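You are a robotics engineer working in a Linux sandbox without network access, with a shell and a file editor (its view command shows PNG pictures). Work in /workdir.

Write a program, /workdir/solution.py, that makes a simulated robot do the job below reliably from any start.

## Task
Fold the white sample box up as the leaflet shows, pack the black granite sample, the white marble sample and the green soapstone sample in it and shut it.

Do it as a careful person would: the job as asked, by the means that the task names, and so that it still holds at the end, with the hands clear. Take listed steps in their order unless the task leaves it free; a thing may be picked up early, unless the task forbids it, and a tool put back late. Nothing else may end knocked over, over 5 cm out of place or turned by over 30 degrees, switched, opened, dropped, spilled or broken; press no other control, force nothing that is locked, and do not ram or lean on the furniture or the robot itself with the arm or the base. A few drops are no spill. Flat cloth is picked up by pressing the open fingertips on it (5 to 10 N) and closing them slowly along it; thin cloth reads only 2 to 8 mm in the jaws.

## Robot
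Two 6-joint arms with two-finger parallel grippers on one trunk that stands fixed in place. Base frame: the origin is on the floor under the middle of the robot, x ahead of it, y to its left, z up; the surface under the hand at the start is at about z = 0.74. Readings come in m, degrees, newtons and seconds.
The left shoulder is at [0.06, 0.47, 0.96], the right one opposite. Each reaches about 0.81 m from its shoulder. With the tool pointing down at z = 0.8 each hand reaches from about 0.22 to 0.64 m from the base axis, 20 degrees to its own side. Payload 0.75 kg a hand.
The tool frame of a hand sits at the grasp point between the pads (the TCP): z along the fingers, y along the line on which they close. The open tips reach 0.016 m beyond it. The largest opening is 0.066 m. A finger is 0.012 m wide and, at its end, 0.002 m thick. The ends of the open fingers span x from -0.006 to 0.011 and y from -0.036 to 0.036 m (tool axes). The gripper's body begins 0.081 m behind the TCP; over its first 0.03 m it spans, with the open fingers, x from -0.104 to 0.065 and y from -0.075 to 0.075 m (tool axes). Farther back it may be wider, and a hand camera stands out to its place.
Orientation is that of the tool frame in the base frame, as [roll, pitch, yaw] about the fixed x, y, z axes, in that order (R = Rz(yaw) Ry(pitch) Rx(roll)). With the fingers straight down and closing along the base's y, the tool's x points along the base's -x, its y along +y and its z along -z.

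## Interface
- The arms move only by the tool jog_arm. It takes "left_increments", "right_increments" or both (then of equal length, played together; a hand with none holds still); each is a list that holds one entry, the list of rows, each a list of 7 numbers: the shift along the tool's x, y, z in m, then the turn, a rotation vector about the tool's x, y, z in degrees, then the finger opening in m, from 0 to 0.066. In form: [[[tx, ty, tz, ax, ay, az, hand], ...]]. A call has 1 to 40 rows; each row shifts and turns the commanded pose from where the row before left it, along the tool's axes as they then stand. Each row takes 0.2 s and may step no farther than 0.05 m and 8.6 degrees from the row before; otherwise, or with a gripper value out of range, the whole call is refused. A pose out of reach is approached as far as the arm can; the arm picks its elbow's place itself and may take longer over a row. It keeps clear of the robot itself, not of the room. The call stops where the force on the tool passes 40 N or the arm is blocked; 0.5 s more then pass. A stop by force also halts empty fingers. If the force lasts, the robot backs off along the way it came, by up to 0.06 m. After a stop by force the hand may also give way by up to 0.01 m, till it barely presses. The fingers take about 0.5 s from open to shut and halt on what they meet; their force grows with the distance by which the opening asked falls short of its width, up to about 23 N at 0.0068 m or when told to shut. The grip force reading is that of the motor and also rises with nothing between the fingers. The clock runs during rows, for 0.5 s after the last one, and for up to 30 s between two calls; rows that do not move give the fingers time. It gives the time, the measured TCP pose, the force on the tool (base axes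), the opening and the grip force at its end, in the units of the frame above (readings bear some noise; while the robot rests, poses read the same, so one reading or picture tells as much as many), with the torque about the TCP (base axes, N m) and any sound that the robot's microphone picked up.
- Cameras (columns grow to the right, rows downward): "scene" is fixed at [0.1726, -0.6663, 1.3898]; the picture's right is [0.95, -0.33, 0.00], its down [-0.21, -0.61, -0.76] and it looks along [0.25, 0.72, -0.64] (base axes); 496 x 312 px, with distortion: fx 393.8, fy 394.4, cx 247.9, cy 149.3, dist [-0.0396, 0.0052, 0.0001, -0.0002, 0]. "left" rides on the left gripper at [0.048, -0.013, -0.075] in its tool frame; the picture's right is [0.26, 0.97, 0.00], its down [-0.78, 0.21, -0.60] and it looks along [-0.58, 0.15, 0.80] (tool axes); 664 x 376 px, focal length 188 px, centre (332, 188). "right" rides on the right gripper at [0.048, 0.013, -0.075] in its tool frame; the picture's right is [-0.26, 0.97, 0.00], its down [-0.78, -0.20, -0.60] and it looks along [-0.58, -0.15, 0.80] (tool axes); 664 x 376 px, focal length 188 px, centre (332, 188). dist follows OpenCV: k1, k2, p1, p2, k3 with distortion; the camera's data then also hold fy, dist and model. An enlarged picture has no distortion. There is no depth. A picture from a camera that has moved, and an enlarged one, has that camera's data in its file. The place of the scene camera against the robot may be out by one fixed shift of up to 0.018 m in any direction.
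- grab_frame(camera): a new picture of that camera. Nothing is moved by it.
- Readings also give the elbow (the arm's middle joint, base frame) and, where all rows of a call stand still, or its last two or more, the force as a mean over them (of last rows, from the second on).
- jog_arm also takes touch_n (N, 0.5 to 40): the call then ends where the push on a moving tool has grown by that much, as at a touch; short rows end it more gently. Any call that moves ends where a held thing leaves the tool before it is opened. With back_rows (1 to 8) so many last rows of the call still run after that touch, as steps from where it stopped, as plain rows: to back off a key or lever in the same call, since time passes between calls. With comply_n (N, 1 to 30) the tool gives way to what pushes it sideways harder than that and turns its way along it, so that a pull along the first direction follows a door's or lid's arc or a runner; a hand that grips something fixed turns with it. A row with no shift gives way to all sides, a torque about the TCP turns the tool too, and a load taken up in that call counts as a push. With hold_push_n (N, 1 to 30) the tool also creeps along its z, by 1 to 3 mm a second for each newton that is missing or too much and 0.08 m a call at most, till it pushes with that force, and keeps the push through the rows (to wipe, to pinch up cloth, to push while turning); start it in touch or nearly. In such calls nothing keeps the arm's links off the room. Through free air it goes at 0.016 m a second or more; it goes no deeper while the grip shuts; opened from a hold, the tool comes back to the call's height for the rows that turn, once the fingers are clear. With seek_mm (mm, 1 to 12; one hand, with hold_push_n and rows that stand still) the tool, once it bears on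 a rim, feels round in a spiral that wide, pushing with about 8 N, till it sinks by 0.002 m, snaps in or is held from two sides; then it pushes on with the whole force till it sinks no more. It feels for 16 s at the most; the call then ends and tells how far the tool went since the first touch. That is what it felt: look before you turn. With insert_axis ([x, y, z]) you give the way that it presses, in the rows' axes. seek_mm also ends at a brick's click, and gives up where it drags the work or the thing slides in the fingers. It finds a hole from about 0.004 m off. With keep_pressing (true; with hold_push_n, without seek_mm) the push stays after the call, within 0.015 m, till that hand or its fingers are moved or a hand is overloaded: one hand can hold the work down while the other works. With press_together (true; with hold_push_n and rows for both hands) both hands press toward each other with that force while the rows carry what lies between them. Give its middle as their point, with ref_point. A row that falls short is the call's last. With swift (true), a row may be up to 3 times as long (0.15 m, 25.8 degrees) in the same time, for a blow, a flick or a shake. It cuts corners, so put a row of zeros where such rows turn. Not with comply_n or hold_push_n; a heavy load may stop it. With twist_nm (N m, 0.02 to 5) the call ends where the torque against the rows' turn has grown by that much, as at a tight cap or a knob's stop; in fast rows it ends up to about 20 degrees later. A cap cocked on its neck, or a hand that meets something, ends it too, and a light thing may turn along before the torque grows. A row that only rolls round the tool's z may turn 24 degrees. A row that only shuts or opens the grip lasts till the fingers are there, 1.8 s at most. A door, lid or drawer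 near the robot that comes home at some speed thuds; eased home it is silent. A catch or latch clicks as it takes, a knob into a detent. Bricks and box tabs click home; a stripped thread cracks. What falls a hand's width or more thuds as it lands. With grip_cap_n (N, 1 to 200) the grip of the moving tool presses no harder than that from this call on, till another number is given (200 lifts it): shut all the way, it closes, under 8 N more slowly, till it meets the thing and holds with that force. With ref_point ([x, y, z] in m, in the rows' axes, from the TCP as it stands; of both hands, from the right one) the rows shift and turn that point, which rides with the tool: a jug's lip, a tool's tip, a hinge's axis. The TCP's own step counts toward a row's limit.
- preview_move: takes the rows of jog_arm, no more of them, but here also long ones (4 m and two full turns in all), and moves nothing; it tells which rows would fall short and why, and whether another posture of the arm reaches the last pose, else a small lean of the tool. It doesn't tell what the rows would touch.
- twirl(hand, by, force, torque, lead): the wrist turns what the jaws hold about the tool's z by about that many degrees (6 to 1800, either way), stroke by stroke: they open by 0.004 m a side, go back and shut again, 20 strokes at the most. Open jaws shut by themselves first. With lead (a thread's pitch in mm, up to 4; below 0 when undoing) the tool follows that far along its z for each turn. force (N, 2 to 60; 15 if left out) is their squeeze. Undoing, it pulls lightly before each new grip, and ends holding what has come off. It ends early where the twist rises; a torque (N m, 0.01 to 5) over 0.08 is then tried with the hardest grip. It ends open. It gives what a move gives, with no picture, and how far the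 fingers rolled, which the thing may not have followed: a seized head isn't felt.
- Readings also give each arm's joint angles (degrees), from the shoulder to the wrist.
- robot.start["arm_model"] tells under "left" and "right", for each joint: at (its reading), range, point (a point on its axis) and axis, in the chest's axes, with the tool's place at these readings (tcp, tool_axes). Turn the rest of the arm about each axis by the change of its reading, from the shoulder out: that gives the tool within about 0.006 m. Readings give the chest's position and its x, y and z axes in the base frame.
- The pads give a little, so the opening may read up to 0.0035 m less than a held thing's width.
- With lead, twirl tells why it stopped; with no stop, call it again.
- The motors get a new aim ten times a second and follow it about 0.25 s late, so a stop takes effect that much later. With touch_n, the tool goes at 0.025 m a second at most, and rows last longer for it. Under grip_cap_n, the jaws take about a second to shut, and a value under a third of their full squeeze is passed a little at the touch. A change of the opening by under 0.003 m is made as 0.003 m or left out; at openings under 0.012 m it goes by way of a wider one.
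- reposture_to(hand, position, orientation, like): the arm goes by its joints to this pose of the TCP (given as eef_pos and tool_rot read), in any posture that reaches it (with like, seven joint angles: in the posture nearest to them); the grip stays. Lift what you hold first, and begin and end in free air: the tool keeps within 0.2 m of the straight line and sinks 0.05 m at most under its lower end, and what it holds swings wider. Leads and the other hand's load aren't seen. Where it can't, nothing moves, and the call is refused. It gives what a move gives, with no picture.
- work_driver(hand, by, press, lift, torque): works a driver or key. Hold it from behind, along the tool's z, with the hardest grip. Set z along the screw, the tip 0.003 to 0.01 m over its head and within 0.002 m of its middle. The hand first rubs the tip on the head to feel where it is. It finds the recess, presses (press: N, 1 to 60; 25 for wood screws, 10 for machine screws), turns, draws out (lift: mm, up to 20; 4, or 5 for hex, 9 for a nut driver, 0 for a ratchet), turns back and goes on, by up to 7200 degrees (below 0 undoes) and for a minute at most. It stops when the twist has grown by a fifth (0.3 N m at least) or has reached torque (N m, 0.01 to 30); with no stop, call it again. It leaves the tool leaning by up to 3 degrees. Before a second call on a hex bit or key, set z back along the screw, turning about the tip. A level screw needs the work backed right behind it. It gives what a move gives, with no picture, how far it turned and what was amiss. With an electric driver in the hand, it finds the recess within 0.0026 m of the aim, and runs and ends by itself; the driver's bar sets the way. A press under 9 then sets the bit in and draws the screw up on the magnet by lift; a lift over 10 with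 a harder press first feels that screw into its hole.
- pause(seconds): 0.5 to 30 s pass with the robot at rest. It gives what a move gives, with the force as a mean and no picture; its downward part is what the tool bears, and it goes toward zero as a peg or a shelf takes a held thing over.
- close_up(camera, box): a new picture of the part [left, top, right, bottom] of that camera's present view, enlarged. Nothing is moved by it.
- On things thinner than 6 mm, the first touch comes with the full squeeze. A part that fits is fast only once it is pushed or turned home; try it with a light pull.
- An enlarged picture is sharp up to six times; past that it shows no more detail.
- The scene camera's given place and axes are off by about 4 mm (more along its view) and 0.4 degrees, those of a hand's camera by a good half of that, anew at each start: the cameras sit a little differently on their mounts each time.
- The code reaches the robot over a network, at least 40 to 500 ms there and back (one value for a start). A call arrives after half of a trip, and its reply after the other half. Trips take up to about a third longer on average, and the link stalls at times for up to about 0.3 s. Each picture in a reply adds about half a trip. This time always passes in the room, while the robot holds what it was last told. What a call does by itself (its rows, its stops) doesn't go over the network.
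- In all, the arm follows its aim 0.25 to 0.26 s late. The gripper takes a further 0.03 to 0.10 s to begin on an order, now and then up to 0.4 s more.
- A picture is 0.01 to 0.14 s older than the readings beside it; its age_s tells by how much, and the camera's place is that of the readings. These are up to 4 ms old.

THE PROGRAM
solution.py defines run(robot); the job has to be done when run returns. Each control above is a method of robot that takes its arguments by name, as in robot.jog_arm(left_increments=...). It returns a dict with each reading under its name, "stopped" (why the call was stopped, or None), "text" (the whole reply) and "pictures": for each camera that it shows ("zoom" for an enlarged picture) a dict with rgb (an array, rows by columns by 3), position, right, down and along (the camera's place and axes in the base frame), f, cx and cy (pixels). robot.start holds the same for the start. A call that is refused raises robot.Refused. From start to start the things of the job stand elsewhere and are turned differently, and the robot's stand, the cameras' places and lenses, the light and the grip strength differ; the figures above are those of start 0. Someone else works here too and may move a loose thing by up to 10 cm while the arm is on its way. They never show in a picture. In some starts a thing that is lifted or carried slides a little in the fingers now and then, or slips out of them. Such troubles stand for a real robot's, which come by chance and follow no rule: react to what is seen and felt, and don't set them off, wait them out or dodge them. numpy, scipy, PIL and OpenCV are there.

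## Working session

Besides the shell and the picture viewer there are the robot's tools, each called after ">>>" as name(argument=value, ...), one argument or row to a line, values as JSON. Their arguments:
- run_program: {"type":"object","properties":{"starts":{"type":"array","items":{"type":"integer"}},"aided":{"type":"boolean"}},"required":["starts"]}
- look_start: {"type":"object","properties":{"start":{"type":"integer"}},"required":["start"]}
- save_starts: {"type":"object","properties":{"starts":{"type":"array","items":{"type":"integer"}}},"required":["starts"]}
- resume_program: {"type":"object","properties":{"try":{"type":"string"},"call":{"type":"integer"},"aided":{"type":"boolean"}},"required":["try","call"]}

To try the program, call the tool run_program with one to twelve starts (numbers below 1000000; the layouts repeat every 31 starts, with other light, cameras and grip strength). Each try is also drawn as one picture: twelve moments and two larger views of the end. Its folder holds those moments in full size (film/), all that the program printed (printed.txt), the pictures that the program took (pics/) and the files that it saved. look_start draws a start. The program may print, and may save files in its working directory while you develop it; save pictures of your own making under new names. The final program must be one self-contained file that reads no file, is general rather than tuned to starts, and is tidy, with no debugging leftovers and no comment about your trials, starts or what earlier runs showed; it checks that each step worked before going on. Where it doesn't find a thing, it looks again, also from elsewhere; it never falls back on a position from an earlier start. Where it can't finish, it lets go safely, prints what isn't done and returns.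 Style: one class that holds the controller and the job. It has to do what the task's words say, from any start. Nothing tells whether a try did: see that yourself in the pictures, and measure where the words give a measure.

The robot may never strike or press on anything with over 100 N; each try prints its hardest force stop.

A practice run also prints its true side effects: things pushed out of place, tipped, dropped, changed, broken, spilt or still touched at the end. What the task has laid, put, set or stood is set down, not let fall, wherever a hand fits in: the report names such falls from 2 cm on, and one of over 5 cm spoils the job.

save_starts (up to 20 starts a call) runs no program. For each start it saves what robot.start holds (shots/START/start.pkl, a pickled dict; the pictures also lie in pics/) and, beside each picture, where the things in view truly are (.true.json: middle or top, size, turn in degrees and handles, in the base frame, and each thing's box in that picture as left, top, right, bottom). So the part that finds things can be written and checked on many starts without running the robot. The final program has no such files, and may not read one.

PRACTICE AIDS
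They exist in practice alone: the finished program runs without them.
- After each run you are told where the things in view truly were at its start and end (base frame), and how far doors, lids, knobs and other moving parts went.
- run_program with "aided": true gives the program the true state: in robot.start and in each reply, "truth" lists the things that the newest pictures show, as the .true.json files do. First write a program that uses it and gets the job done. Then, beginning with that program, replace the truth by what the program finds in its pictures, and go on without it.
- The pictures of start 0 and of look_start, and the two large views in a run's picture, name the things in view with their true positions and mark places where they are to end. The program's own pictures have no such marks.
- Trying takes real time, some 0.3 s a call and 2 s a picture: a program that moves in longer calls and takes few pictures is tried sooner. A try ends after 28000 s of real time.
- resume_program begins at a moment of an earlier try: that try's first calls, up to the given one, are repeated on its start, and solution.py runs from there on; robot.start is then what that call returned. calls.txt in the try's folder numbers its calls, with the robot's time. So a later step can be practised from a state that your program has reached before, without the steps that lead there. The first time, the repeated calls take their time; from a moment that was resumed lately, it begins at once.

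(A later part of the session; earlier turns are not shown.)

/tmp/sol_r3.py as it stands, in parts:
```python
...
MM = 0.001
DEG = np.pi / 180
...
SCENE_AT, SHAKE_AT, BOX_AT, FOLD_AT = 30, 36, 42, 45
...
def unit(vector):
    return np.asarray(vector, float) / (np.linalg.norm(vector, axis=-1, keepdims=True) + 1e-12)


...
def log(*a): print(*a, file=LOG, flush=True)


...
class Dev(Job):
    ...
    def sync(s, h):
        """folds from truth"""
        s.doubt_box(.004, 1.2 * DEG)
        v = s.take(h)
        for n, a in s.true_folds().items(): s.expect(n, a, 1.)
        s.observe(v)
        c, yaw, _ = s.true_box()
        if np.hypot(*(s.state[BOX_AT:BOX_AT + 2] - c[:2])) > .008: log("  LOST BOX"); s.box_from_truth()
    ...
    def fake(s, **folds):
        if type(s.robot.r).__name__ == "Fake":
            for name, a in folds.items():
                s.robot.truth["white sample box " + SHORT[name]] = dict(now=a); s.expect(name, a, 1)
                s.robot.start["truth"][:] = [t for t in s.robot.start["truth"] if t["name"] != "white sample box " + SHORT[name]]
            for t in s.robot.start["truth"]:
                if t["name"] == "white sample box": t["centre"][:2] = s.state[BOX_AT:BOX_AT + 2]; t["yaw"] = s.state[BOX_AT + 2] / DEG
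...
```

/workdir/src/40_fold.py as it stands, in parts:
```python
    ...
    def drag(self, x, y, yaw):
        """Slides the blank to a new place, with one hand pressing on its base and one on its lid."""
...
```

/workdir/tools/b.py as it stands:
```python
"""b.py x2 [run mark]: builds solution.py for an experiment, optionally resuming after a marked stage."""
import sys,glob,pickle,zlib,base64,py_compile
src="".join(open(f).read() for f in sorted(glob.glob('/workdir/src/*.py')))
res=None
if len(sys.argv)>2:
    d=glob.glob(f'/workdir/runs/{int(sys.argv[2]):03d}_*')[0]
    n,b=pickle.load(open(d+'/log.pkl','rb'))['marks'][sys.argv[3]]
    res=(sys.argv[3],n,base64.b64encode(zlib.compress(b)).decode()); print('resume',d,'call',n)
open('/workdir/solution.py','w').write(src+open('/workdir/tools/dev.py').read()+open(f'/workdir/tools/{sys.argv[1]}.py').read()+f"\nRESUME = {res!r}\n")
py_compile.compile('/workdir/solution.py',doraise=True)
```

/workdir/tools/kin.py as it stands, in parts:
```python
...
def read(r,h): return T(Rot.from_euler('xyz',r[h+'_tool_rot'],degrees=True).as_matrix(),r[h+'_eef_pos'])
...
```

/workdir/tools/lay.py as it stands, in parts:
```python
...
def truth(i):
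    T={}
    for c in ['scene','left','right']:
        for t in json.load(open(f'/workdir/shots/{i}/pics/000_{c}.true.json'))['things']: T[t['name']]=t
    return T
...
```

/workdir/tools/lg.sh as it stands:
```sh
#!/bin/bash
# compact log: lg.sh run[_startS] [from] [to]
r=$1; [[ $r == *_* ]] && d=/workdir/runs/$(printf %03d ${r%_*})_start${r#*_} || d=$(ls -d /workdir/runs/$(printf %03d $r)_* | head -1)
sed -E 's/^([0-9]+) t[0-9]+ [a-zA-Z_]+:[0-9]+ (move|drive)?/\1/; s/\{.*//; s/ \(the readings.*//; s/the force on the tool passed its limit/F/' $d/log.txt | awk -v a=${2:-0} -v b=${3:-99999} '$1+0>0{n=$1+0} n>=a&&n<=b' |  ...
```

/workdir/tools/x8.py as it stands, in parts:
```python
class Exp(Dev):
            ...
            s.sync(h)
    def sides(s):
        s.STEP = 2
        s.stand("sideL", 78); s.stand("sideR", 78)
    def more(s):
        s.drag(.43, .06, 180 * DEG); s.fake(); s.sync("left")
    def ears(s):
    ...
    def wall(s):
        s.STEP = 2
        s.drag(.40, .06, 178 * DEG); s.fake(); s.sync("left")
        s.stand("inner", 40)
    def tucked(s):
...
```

```bash
cd /workdir && tools/lg.sh 29 | head -50; tools/lg.sh 31 | head -40; cat /tmp/r3.txt | head -60
```

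```text
== sideL 0.005138335273380257
 choose right (-50, 24, -1, 0) room 11.2 False False
28travel L tip 161,-263,213 miss 2,0,-1 F -7,3,-0 g0.0 box 419,39,167 
34set_gap R tip -129,48,4 miss -1,2,0 F -4,-5,22 g57.7 box 421,39,167 
 roll -2.7 grip 14.4
35 R tip -125,51,11 miss -1,6,-0 F -12,-9,16 g52.0 sideL=17.0 box 416,38,166 
 roll 11.8 grip 9.2
36 R tip -121,53,15 miss 0,7,-3 F -10,-9,15 g39.8 sideL=1.8 box 411,38,166 
 roll 25.6 grip 0.1
37 R tip -118,47,41 miss 3,1,-7 F -6,-10,-6 g65.8 box 406,41,166 
== sideL 1.366407150580895
 choose right (-50, 24, -1, 0) room 11.2 False False
44set_gap R tip -129,48,4 miss -1,2,1 F -0,-1,23 g59.3 box 408,41,166 
 roll -2.6 grip 14.0
45 R tip -127,51,11 miss -2,5,-0 F -13,-10,17 g52.0 sideL=18.0 box 405,40,165 
 roll 11.5 grip 9.1
46 R tip -123,53,15 miss -2,7,-3 F -11,-9,15 g40.8 sideL=3.9 box 401,40,165 
 roll 25.7 grip 0.0
47 R tip -119,47,41 miss 2,1,-7 F -4,-9,-6 g65.8 box 395,44,165 
== sideL 2.974601008476463
 choose right (-25, 24, -1, 0) room 7.7 False False
55set_gap R tip -129,22,4 miss -1,1,1 F 0,1,25 g56.7 box 397,44,165 
 roll -2.7 grip 11.3
56 R tip -126,27,10 miss -1,6,-1 F -12,-11,18 g49.4 sideL=18.9 box 391,43,164 
 roll 11.3 grip 6.1
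57 R tip -123,30,15 miss -3,9,-2 F -11,-12,14 g43.2 sideL=29.8 box 388,43,163 
 roll 25.3 grip 6.4
58 R tip -119,25,37 miss 2,4,-10 F -6,-8,-6 g66.0 sideL=8.9 box 385,46,163 
== sideL 6.965024381735407
 choose right (-25, 27, -1, 0) room 15.1 [ 25. -40. 3.] [-0.6 2. -9.8]
66 R tip -119,23,32 miss -0,2,-1 F -16,-11,-3 g46.3 sideL=46.0 box 384,46,162 
67 R tip -98,24,37 miss -3,3,-3 F -12,-12,-3 g36.4 sideL=83.5 
68 R tip -83,24,31 miss -4,3,-0 F -9,-10,-0 g22.6 sideL=126.9 
69 R tip -83,24,26 miss -7,3,1 F -8,-7,5 g17.9 sideL=135.2 front earL=-1.4 back earL=-1.4 
70 R tip -85,26,54 miss -6,5,-8 F -2,-1,-5 g17.7 sideL=70.0 
== sideR 0.302342966320146
 choose left (-50, 0, -1, 0) room 10.4 False False
72 L tip 25,-44,21 miss 2,-2,-7 F -2,2,-6 g0.0 box 385,45,162 
78set_gap L tip 128,-52,2 miss -0,-2,0 F 5,-6,25 g58.5 box 383,45,162 
 roll -2.8 grip 14.0
79 L tip 127,-51,10 miss 2,-1,0 F 15,-7,28 g57.2 sideR=19.4 
 roll 11.9 grip 14.8
80 L tip 122,-50,16 miss 1,-0,0 F 19,-9,31 g55.1 sideR=37.3 box 384,45,162 
 roll 25.8 grip 14.2
81 L tip 124,-50,19 miss 2,0,-27 F -2,1,4 g64.7 sideR=13.8 box 386,43,162 !! stopped in row 2 (left hand): F at 42 N
== sideR 11.050352019771337
 choose left (-25, 36, -1, 0) room 10.2 [-25. 40. 3.] [ 0. 0. -10.]
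83travel L tip 151,-251,213 miss 2,3,-1 F -7,1,1 g65.8 box 387,43,162 
89 L tip 132,-22,6 miss -1,-0,-0 F 10,-1,4 g45.5 sideR=13.0 
90 L tip 120,-21,27 miss 4,0,-5 F 8,0,-5 g46.3 sideR=43.6 
== sideL 43.282576471888596
 choose right (-50, 9, -1, 0) room 8.3 [ 25. -40. 3.] [-2.6 1.3 -9.6]
97 R tip -26,44,19 miss -0,4,-9 F -2,-5,-6 g0.0 sideR=71.9 sideL=69.8 front earL=-1.3 back earL=-1.3 box 387,43,162 
104 R tip -93,43,28 miss 13,-3,-7 F -12,-15,-4 g42.4 sideL=85.7 box 387,42,162 
105 R tip -88,46,31 miss 3,1,-7 F -13,-17,-3 g32.5 sideL=108.8 
106 R tip -81,47,27 miss -2,2,-3 F -12,-16,-1 g22.6 sideL=132.5 
107 R tip -84,46,24 miss -11,1,10 F -6,-2,10 g13.8 sideL=137.9 front earL=-7.1 back earL=-7.1 
109 R tip -83,50,39 miss -10,5,-7 F 5,8,0 g11.2 sideL=124.9 front earL=-1.2 back earL=-1.2 !! stopped in row 5 (right hand): the held thing left the t
== sideL 39.19086406386474
111 L tip 13,-34,54 miss -13,6,26 F 1,-1,-5 g0.0 sideL=93.3 box 372,52,157 
112travel R tip -48,379,215 miss 3,5,1 F -5,-5,2 g10.9 sideL=79.2 box 368,50,156 
116drag L tip -41,-64,10 miss -13,-10,7 F 12,-6,2 g0.0 R tip -97,144,3 miss 2,-0,0 F 9,8,14 g0.0 box 438,64,166 
117drag L tip -37,-50,60 miss -9,4,17 F -2,1,-5 g0.0 R tip -99,146,41 miss 0,2,-2 F 1,-0,-5 g0.0 box 439,64,166 
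 LOST BOX
== sideR 43.63622123740707
 choose left (0, 0, -1, 0) room 9.8 [-25. 40. 3.] [ 1.4 -5.7 -8.1]
125 L tip 96,3,42 miss -9,3,7 F 6,-4,0 g42.1 sideR=83.0 
126 L tip 86,4,43 miss -4,4,6 F 9,-6,2 g32.0 sideR=106.3 
127 L tip 74,5,35 miss -5,5,6 F 10,-6,4 g22.6 sideR=132.7 
128 L tip 70,5,28 miss -3,5,15 F 13,-9,17 g13.0 sideR=147.3 front earR=-27.6 back earR=-27.5 
129 L tip 67,6,21 miss -5,6,14 F 9,-8,13 g12.5 sideR=158.0 front earR=-65.6 back earR=-65.6 
130 L tip 72,5,46 miss -0,5,1 F -2,1,-5 g12.0 sideR=85.0 front earR=-33.7 back earR=-33.7 box 440,64,166 
== sideR 46.261457519989776
 choose left [ 1. 4.4 -8.9] room 5.8 [87. 48. 3.] [ 1.4 -5.7 -8.1]
133 R tip -24,43,21 miss -0,1,-7 F -8,-12,-6 g0.0 box 440,65,166 
140 L tip 134,-99,26 miss -0,5,2 F 4,-0,3 g0.0 front earR=-6.1 
141 L tip 81,-95,25 miss 1,-3,1 F 13,-10,6 g0.0 front=-3.9 top=2.8 back=1.0 sideR=98.7 front earR=33.8 box 444,55,161 tilt1 
142 L tip 82,-39,30 miss -4,3,3 F -7,1,-3 g0.0 front=1.0 top=1.1 inner=1.4 back=0.1 sideR=80.6 front earR=172.0 box 448,40,154 
143 L tip 85,-39,31 miss -16,-7,5 F -13,-1,-3 g0.0 box 447,43,156 
144 L tip 86,-37,61 miss -1,-1,-3 F 1,-1,-5 g0.0 front earR=96.5 box 447,44,156 
 choose left [-3.8 4.8 -7.9] room 7.3 [-94. 48. 3.] [-2.4 -5.1 -8.3]
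TROUBLE the left hand cannot reach along its way
yaw 180  x=.36...48
      pinR    hookR   feR     beR     nudR    wpR     whR     pinL    hookL   feL     beL     nudL    wpL     whL    
-0.03 ..39999 ...9999 .799999 .799999 ..99999 ..99999 ..39999 99991.. 999.... 9999999 9999999 9998... 9999999 9999999 
 0.03 ..39999 ...9999 .799999 .799999 ..99999 ..99999 ..39999 99991.. 999.... 9999999 9999997 9997... 9999999 999999. 
 0.09 ..39999 ...9999 .799999 .799999 ..99999 ..99999 ..39999 999996. 99995.. 9999999 999953. 999994. 999999. 999991. 
 0.15 ..39999 ...9999 .799999 .799999 ..99999 ..99999 ..39999 9999994 999994. 9999999 922.... 9999996 99996.. 9999... 
yaw 165  x=.36...48
      pinR    hookR   feR     beR     nudR    wpR     whR     pinL    hookL   feL     beL     nudL    wpL     whL    
-0.03 .999999 ..99999 9999999 ..49999 .799999 ...2999 ....799 9999999 9999993 99996.. 9999999 9999998 9999999 9999999 
 0.03 .999999 ..99999 9999999 ..49999 .799999 ...2999 ....999 999998. 99996.. 9999963 9999999 999985. 9999999 9999999 
 0.09 .999999 ..99999 9999999 ..49999 .799999 ...4999 ....999 99981.. 996.... 9999996 9999998 9992... 9999999 9999999 
 0.15 .999999 ..99999 9999999 ..49999 .799999 ...4999 ....999 9999... 999.... 9999999 99972.. 99991.. 9999999 9999999 
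yaw 195  x=.36...48
      pinR    hookR   feR     beR     nudR    wpR     whR     pinL    hookL   feL     beL     nudL    wpL     whL    
-0.03 .999999 ..99999 ..39999 9999999 .899999 9999999 9999999 999998. 99996.. 9999999 9999962 999974. 999.... 992.... 
 0.03 .999999 ..99999 ..39999 9999999 .899999 9999999 9999999 9999999 9999993 9999999 99996.. 9999997 99..... 9...... 
 0.09 .999999 ..99999 ..39999 9999999 .899999 9999999 9999999 9999999 9999999 9999999 971.... 9999999 7...... ....... 
 0.15 .999999 ..99999 ..39999 9999999 .899999 9999999 9999999 9999999 9999999 9999999 960.... 9999999 95..... 7...... 
yaw 150  x=.36...48
      pinR    hookR   feR     beR     nudR    wpR     whR     pinL    hookL   feL     beL     nudL    wpL     whL    
-0.03 9999999 9999999 9999999 ...1999 9999999 ....199 .....99 9999999 9999999 3...... 9999999 9999999 9999999 9999999 
 0.03 9999999 9999999 9999999 ...1999 9999999 ....299 .....99 9999999 9999999 994.... 9999999 9999999 9999999 9999999 
 0.09 9999999 9999999 9999999 ...0999 9999999 ....599 .....99 9999994 9999972 99993.. 9999999 9999985 9999999 9999999 
 0.15 9999999 9999999 9999999 ...1999 9999999 ....599 .....99 99995.. 9996... 999993. 999997. 9985... 9999999 9999999 
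yaw 210  x=.36...48
      pinR    hookR   feR     beR     nudR    wpR     whR     pinL    hookL   feL     beL     nudL    wpL     whL    
-0.03 9999999 9999999 ...1999 9999999 9999999 9999999 9999999 9999999 9999999 9999999 993.... 9999999 ....... ....... 
 0.03 9999999 9999999 ...1999 9999999 9999999 999999. 9999999 9999999 9999999 9999999 2...... 9999999 ....... ....... 
 0.09 9999999 9999999 ...1999 9999999 9999999 99991.. 9999999 9999999 9999999 9999999 641.... 9999999 4...... ....... 
 0.15 9999999 9999999 ...1999 9999999 9999999 9999953 9999999 9999999 9999999 9999999 99641.. 9999999 982.... 99..... 
```

```bash
cd /workdir && python3 - <<'E'
p='tools/x8.py'; s=open(p).read()
s=s.replace("""    def sides(s):
        s.STEP = 2
""","""    def goto(s, x, y, yaw):
        for _ in range(3):
            off = np.array([x, y, yaw * DEG]) - s.state[BOX_AT:BOX_AT + 3]; off[2] = (off[2] + np.pi) % (2 * np.pi) - np.pi
            log("== goto", off / (MM, MM, DEG))
            if np.hypot(*off[:2]) < .012 and abs(off[2]) < 4 * DEG: break
            s.drag(*(s.state[BOX_AT:BOX_AT + 3] + off + np.r_[unit(off[:2]) * min(.005, np.hypot(*off[:2]) / 2), np.clip(off[2] / 2, -2 * DEG, 2 * DEG)])); s.fake(); s.sync("left")
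    def sides(s):
        s.STEP = 2
        s.goto(.425, .03, 193)
""")
s=s.replace("""        s.drag(.43, .06, 180 * DEG); s.fake(); s.sync("left")""","""        s.goto(.43, .03, 190)""")
s=s.replace("""        s.drag(.40, .06, 178 * DEG); s.fake(); s.sync("left")
""","")
open(p,'w').write(s)
E
python3 tools/b.py x8 26 moved && time python3 tools/fake.py 26; grep -E "choose|TROUB|==" /tmp/log.txt | cut -c1-150
```

```text
resume /workdir/runs/026_start26 call 27
MARK sides 89
MARK more 98
TROUBLE the hands have no room to work on the box
== goto [ 4.9 -7.4 26.2]
== goto [-2.4  3.7 -2. ]
== sideL 0.005138335273380257
  choose left (50, -8, -1, 0) room 10.0 False False
== sideL 10.183737453730467
  choose left (0, -27, -1, 0) room 8.6 [25. 40.  3.] [-1.1 -3.9 -9.1]
== sideL 46.520177053507524
== sideR 0.14289955420399014
  choose left (0, 0, -1, 0) room 22.0 False False
== sideR 10.183737453730467
  choose left (0, 0, -1, 0) room 10.2 [-25.  40.   3.] [ 0.4 -6.1 -7.9]
== sideR 46.520177053507524
== goto [ 2.6  3.7 -5. ]
== goto [-1.3 -1.9  2. ]
  choose left [ 2.3  1.8 -9.6  4.3] room 6.4 [-35.  30.   3.] [-0.8 -5.8 -8.1]
  choose left [ 0.8  5.8 -8.1  2.8] room 10.0 [-35.  30.   3.] [-0.8 -5.8 -8.1]
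  choose right [-4.6 -5.1 -7.3  4.9] room -8.3 False False
TROUBLE the hands have no room to work on the box
real	0m12.125s
user	0m14.904s
sys	0m0.768s
```

```bash
cd /workdir && cat /tmp/l.py; python3 /tmp/l.py; cat tools/lay.py; python3 -c "
import json
for t in json.load(open('shots/26/pics/000_scene.true.json'))['things']: print(t)" | cut -c1-260 | grep -v "box [lrbfiw]"
```

```text
import json,pickle
for n in range(31):
    T={}
    for c in ['scene','left','right']:
        for t in json.load(open(f'/workdir/shots/{n}/pics/000_{c}.true.json'))['things']: T[t['name']]=t
    b=T.get('white sample box')
    f=lambda k: '%.2f,%.2f,%4.0f'%(*T[k]['centre'][:2],T[k]['yaw']%180) if k in T else '-'
    print(n, '%.2f %.2f %.0f'%(*b['centre'][:2],b['yaw']%360), '|',f('black granite sample'),'|',f('white marble sample'),'|',f('green soapstone sample'))
0 0.37 0.06 219 | 0.37,0.33,  93 | 0.49,0.42,  65 | 0.52,-0.31,   3
1 0.43 0.06 143 | 0.35,0.41,  68 | 0.52,0.37,  74 | 0.34,-0.32, 118
2 0.31 -0.00 21 | 0.50,0.30,  74 | 0.34,0.36,  72 | 0.31,-0.40, 154
3 0.41 0.00 351 | 0.31,0.33, 137 | 0.49,0.34,  82 | 0.37,-0.35,  76
4 0.31 0.16 171 | 0.29,0.41, 166 | 0.41,0.42,  61 | 0.33,-0.23,   1
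5 0.37 0.09 157 | 0.43,0.34,  49 | 0.50,0.46,  51 | 0.44,-0.27,  76
6 0.40 0.10 198 | 0.35,0.37,  10 | 0.51,0.33,  17 | 0.30,-0.41,  26
7 0.37 0.11 146 | 0.49,0.39, 154 | 0.35,0.35,  84 | 0.32,-0.33,  23
8 0.35 0.05 192 | 0.34,0.43,  77 | 0.45,0.28, 104 | 0.39,-0.40,  17
9 0.42 0.18 170 | 0.43,0.39,  86 | 0.58,0.42, 166 | 0.38,-0.20,  68
10 0.31 0.19 204 | 0.49,0.37, 102 | 0.28,0.49, 171 | 0.43,-0.23,  36
11 0.38 -0.01 186 | 0.42,0.26, 145 | 0.41,0.41, 128 | 0.56,-0.36, 135
12 0.39 0.10 156 | 0.52,0.27, 138 | 0.37,0.44,  45 | 0.37,-0.45,  88
13 0.45 0.07 159 | 0.35,0.35,  32 | 0.49,0.31, 172 | 0.51,-0.28, 102
14 0.42 0.11 155 | 0.32,0.33, 166 | 0.63,0.30,  39 | 0.40,-0.27, 126
15 0.43 0.09 192 | 0.50,0.41,   5 | 0.54,0.27,  96 | 0.40,-0.33, 166
16 0.39 0.03 201 | 0.34,0.40, 104 | 0.47,0.37, 108 | 0.51,-0.40,  64
17 0.41 0.05 157 | 0.56,0.27, 145 | 0.57,0.41, 123 | 0.43,-0.33, 130
18 0.40 0.02 189 | 0.35,0.39, 149 | 0.46,0.36, 115 | 0.31,-0.31, 130
19 0.37 0.12 159 | 0.44,0.44, 176 | 0.64,0.35, 166 | 0.32,-0.31, 110
20 0.40 0.15 177 | 0.33,0.37,  30 | 0.61,0.28, 126 | 0.34,-0.40,  39
21 0.36 0.12 151 | 0.48,0.43,   3 | 0.34,0.39,  96 | 0.46,-0.28,  31
22 0.43 0.04 162 | 0.30,0.26,  86 | 0.41,0.30, 115 | 0.44,-0.35, 155
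23 0.37 0.04 200 | 0.38,0.29, 156 | 0.50,0.39, 174 | 0.41,-0.34, 131
24 0.36 0.03 175 | 0.51,0.43, 108 | 0.31,0.36, 148 | 0.31,-0.34, 121
25 0.36 0.06 212 | 0.33,0.41,  53 | 0.45,0.33, 169 | 0.30,-0.34,   0
26 0.45 0.01 162 | 0.33,0.27, 156 | 0.52,0.35, 175 | 0.36,-0.31, 109
27 0.44 0.13 173 | 0.34,0.43, 100 | 0.47,0.45,  77 | 0.32,-0.30, 157
28 0.41 0.05 164 | 0.39,0.32,  87 | 0.50,0.38, 147 | 0.38,-0.28, 163
29 0.47 0.08 179 | 0.57,0.33, 108 | 0.45,0.30,  48 | 0.41,-0.29,  88
30 0.35 -0.04 29 | 0.38,0.40,  90 | 0.44,0.31,  48 | 0.36,-0.36, 166
import json,numpy as np,cv2,runpy,os
def truth(i):
    T={}
    for c in ['scene','left','right']:
        for t in json.load(open(f'/workdir/shots/{i}/pics/000_{c}.true.json'))['things']: T[t['name']]=t
    return T
if __name__=='__main__':
    os.chdir('/tmp');G=runpy.run_path('/workdir/solution.py');P=G['PANELS']
    W,H=250,190;img=np.full((H*5,W*7,3),255,'u1')
    for i in range(31):
        T=truth(i);o=np.array([W*(i%7)+W*.52,H*(i//7)+H*1.12])
        def px(p): p=np.array(p);return (o+np.c_[-p[:,1],-p[:,0]]*230).astype('i4')
        def tr(t,pts): a=np.radians(t['yaw']);return np.array(pts)@np.array([[np.cos(a),np.sin(a)],[-np.sin(a),np.cos(a)]])+t['centre'][:2]
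        b=T['white sample box']
        for n,v in P.items(): cv2.polylines(img,[px(tr(b,np.array(v[3])/1e3))],True,(90,90,90))
        for n,t in T.items():
            if 'box' not in n:
                a,c=np.array(t['size'][:2])/2;cv2.polylines(img,[px(tr(t,[(-a,-c),(a,-c),(a,c),(-a,c)]))],True,(0,0,255) if 'leaf' in n else (0,140,0))
        cv2.polylines(img,[px([(.18,-.5),(.18,.5)])],False,(0,0,0));cv2.polylines(img,[px([(.42,-.01),(.42,.01)])],False,(255,0,0),2)
        L=T.get('leaflet');cv2.putText(img,f"{i} {b['centre'][0]:.2f} {b['centre'][1]:.2f} {b['yaw']%360:.0f} L{L['centre'][0]-.0965 if L else 0:.2f}",(W*(i%7)+5,H*(i//7)+H-3),0,.45,(255,0,0))
    cv2.imwrite('/tmp/m.png',img)
{'name': 'white sample box', 'centre': [0.445, 0.015, 0.741], 'size': [0.223, 0.143, 0.003], 'yaw': 162.0, 'tilt': 0, 'foot_top_z': [0.74, 0.743], 'box': [233, 130, 306, 170]}
{'name': 'black granite sample', 'centre': [0.326, 0.271, 0.749], 'size': [0.05, 0.075, 0.018], 'yaw': -24.0, 'tilt': 0, 'foot_top_z': [0.74, 0.758], 'box': [200, 92, 215, 112]}
{'name': 'white marble sample', 'centre': [0.517, 0.353, 0.749], 'size': [0.05, 0.075, 0.018], 'yaw': 175.0, 'tilt': 0, 'foot_top_z': [0.74, 0.758], 'box': [248, 62, 261, 79]}
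{'name': 'green soapstone sample', 'centre': [0.361, -0.307, 0.749], 'size': [0.05, 0.075, 0.018], 'yaw': -71.0, 'tilt': 0, 'foot_top_z': [0.74, 0.758], 'box': [269, 231, 301, 263]}
```

```bash
cd /workdir && python3 - <<'E'
import json,numpy as np,cv2,runpy,os,sys
sys.path.insert(0,'tools')
from lay import truth
for i in range(31):
    T=truth(i); L=T.get('leaflet')
    print(i, L and (L['centre'],L['size'],L['yaw'],L['tilt'],L['foot_top_z']), [k for k in T if 'sample' not in k and k!='leaflet'])
E
python3 tools/lay.py 2>&1 | tail -1
```

```text
0 None []
1 None []
2 None []
3 ([0.698, 0.13, 0.873], [0.42, 0.193, 0.265], -97.0, 0, [0.74, 1.005]) []
4 ([0.637, 0.223, 0.873], [0.42, 0.193, 0.265], -82.0, 0, [0.74, 1.005]) []
5 None []
6 None []
7 None []
8 None []
9 None []
10 None []
11 None []
12 None []
13 None []
14 None []
15 None []
16 None []
17 None []
18 None []
19 None []
20 None []
21 None []
22 None []
23 None []
24 None []
25 None []
26 None []
27 None []
28 None []
29 None []
30 None []
```

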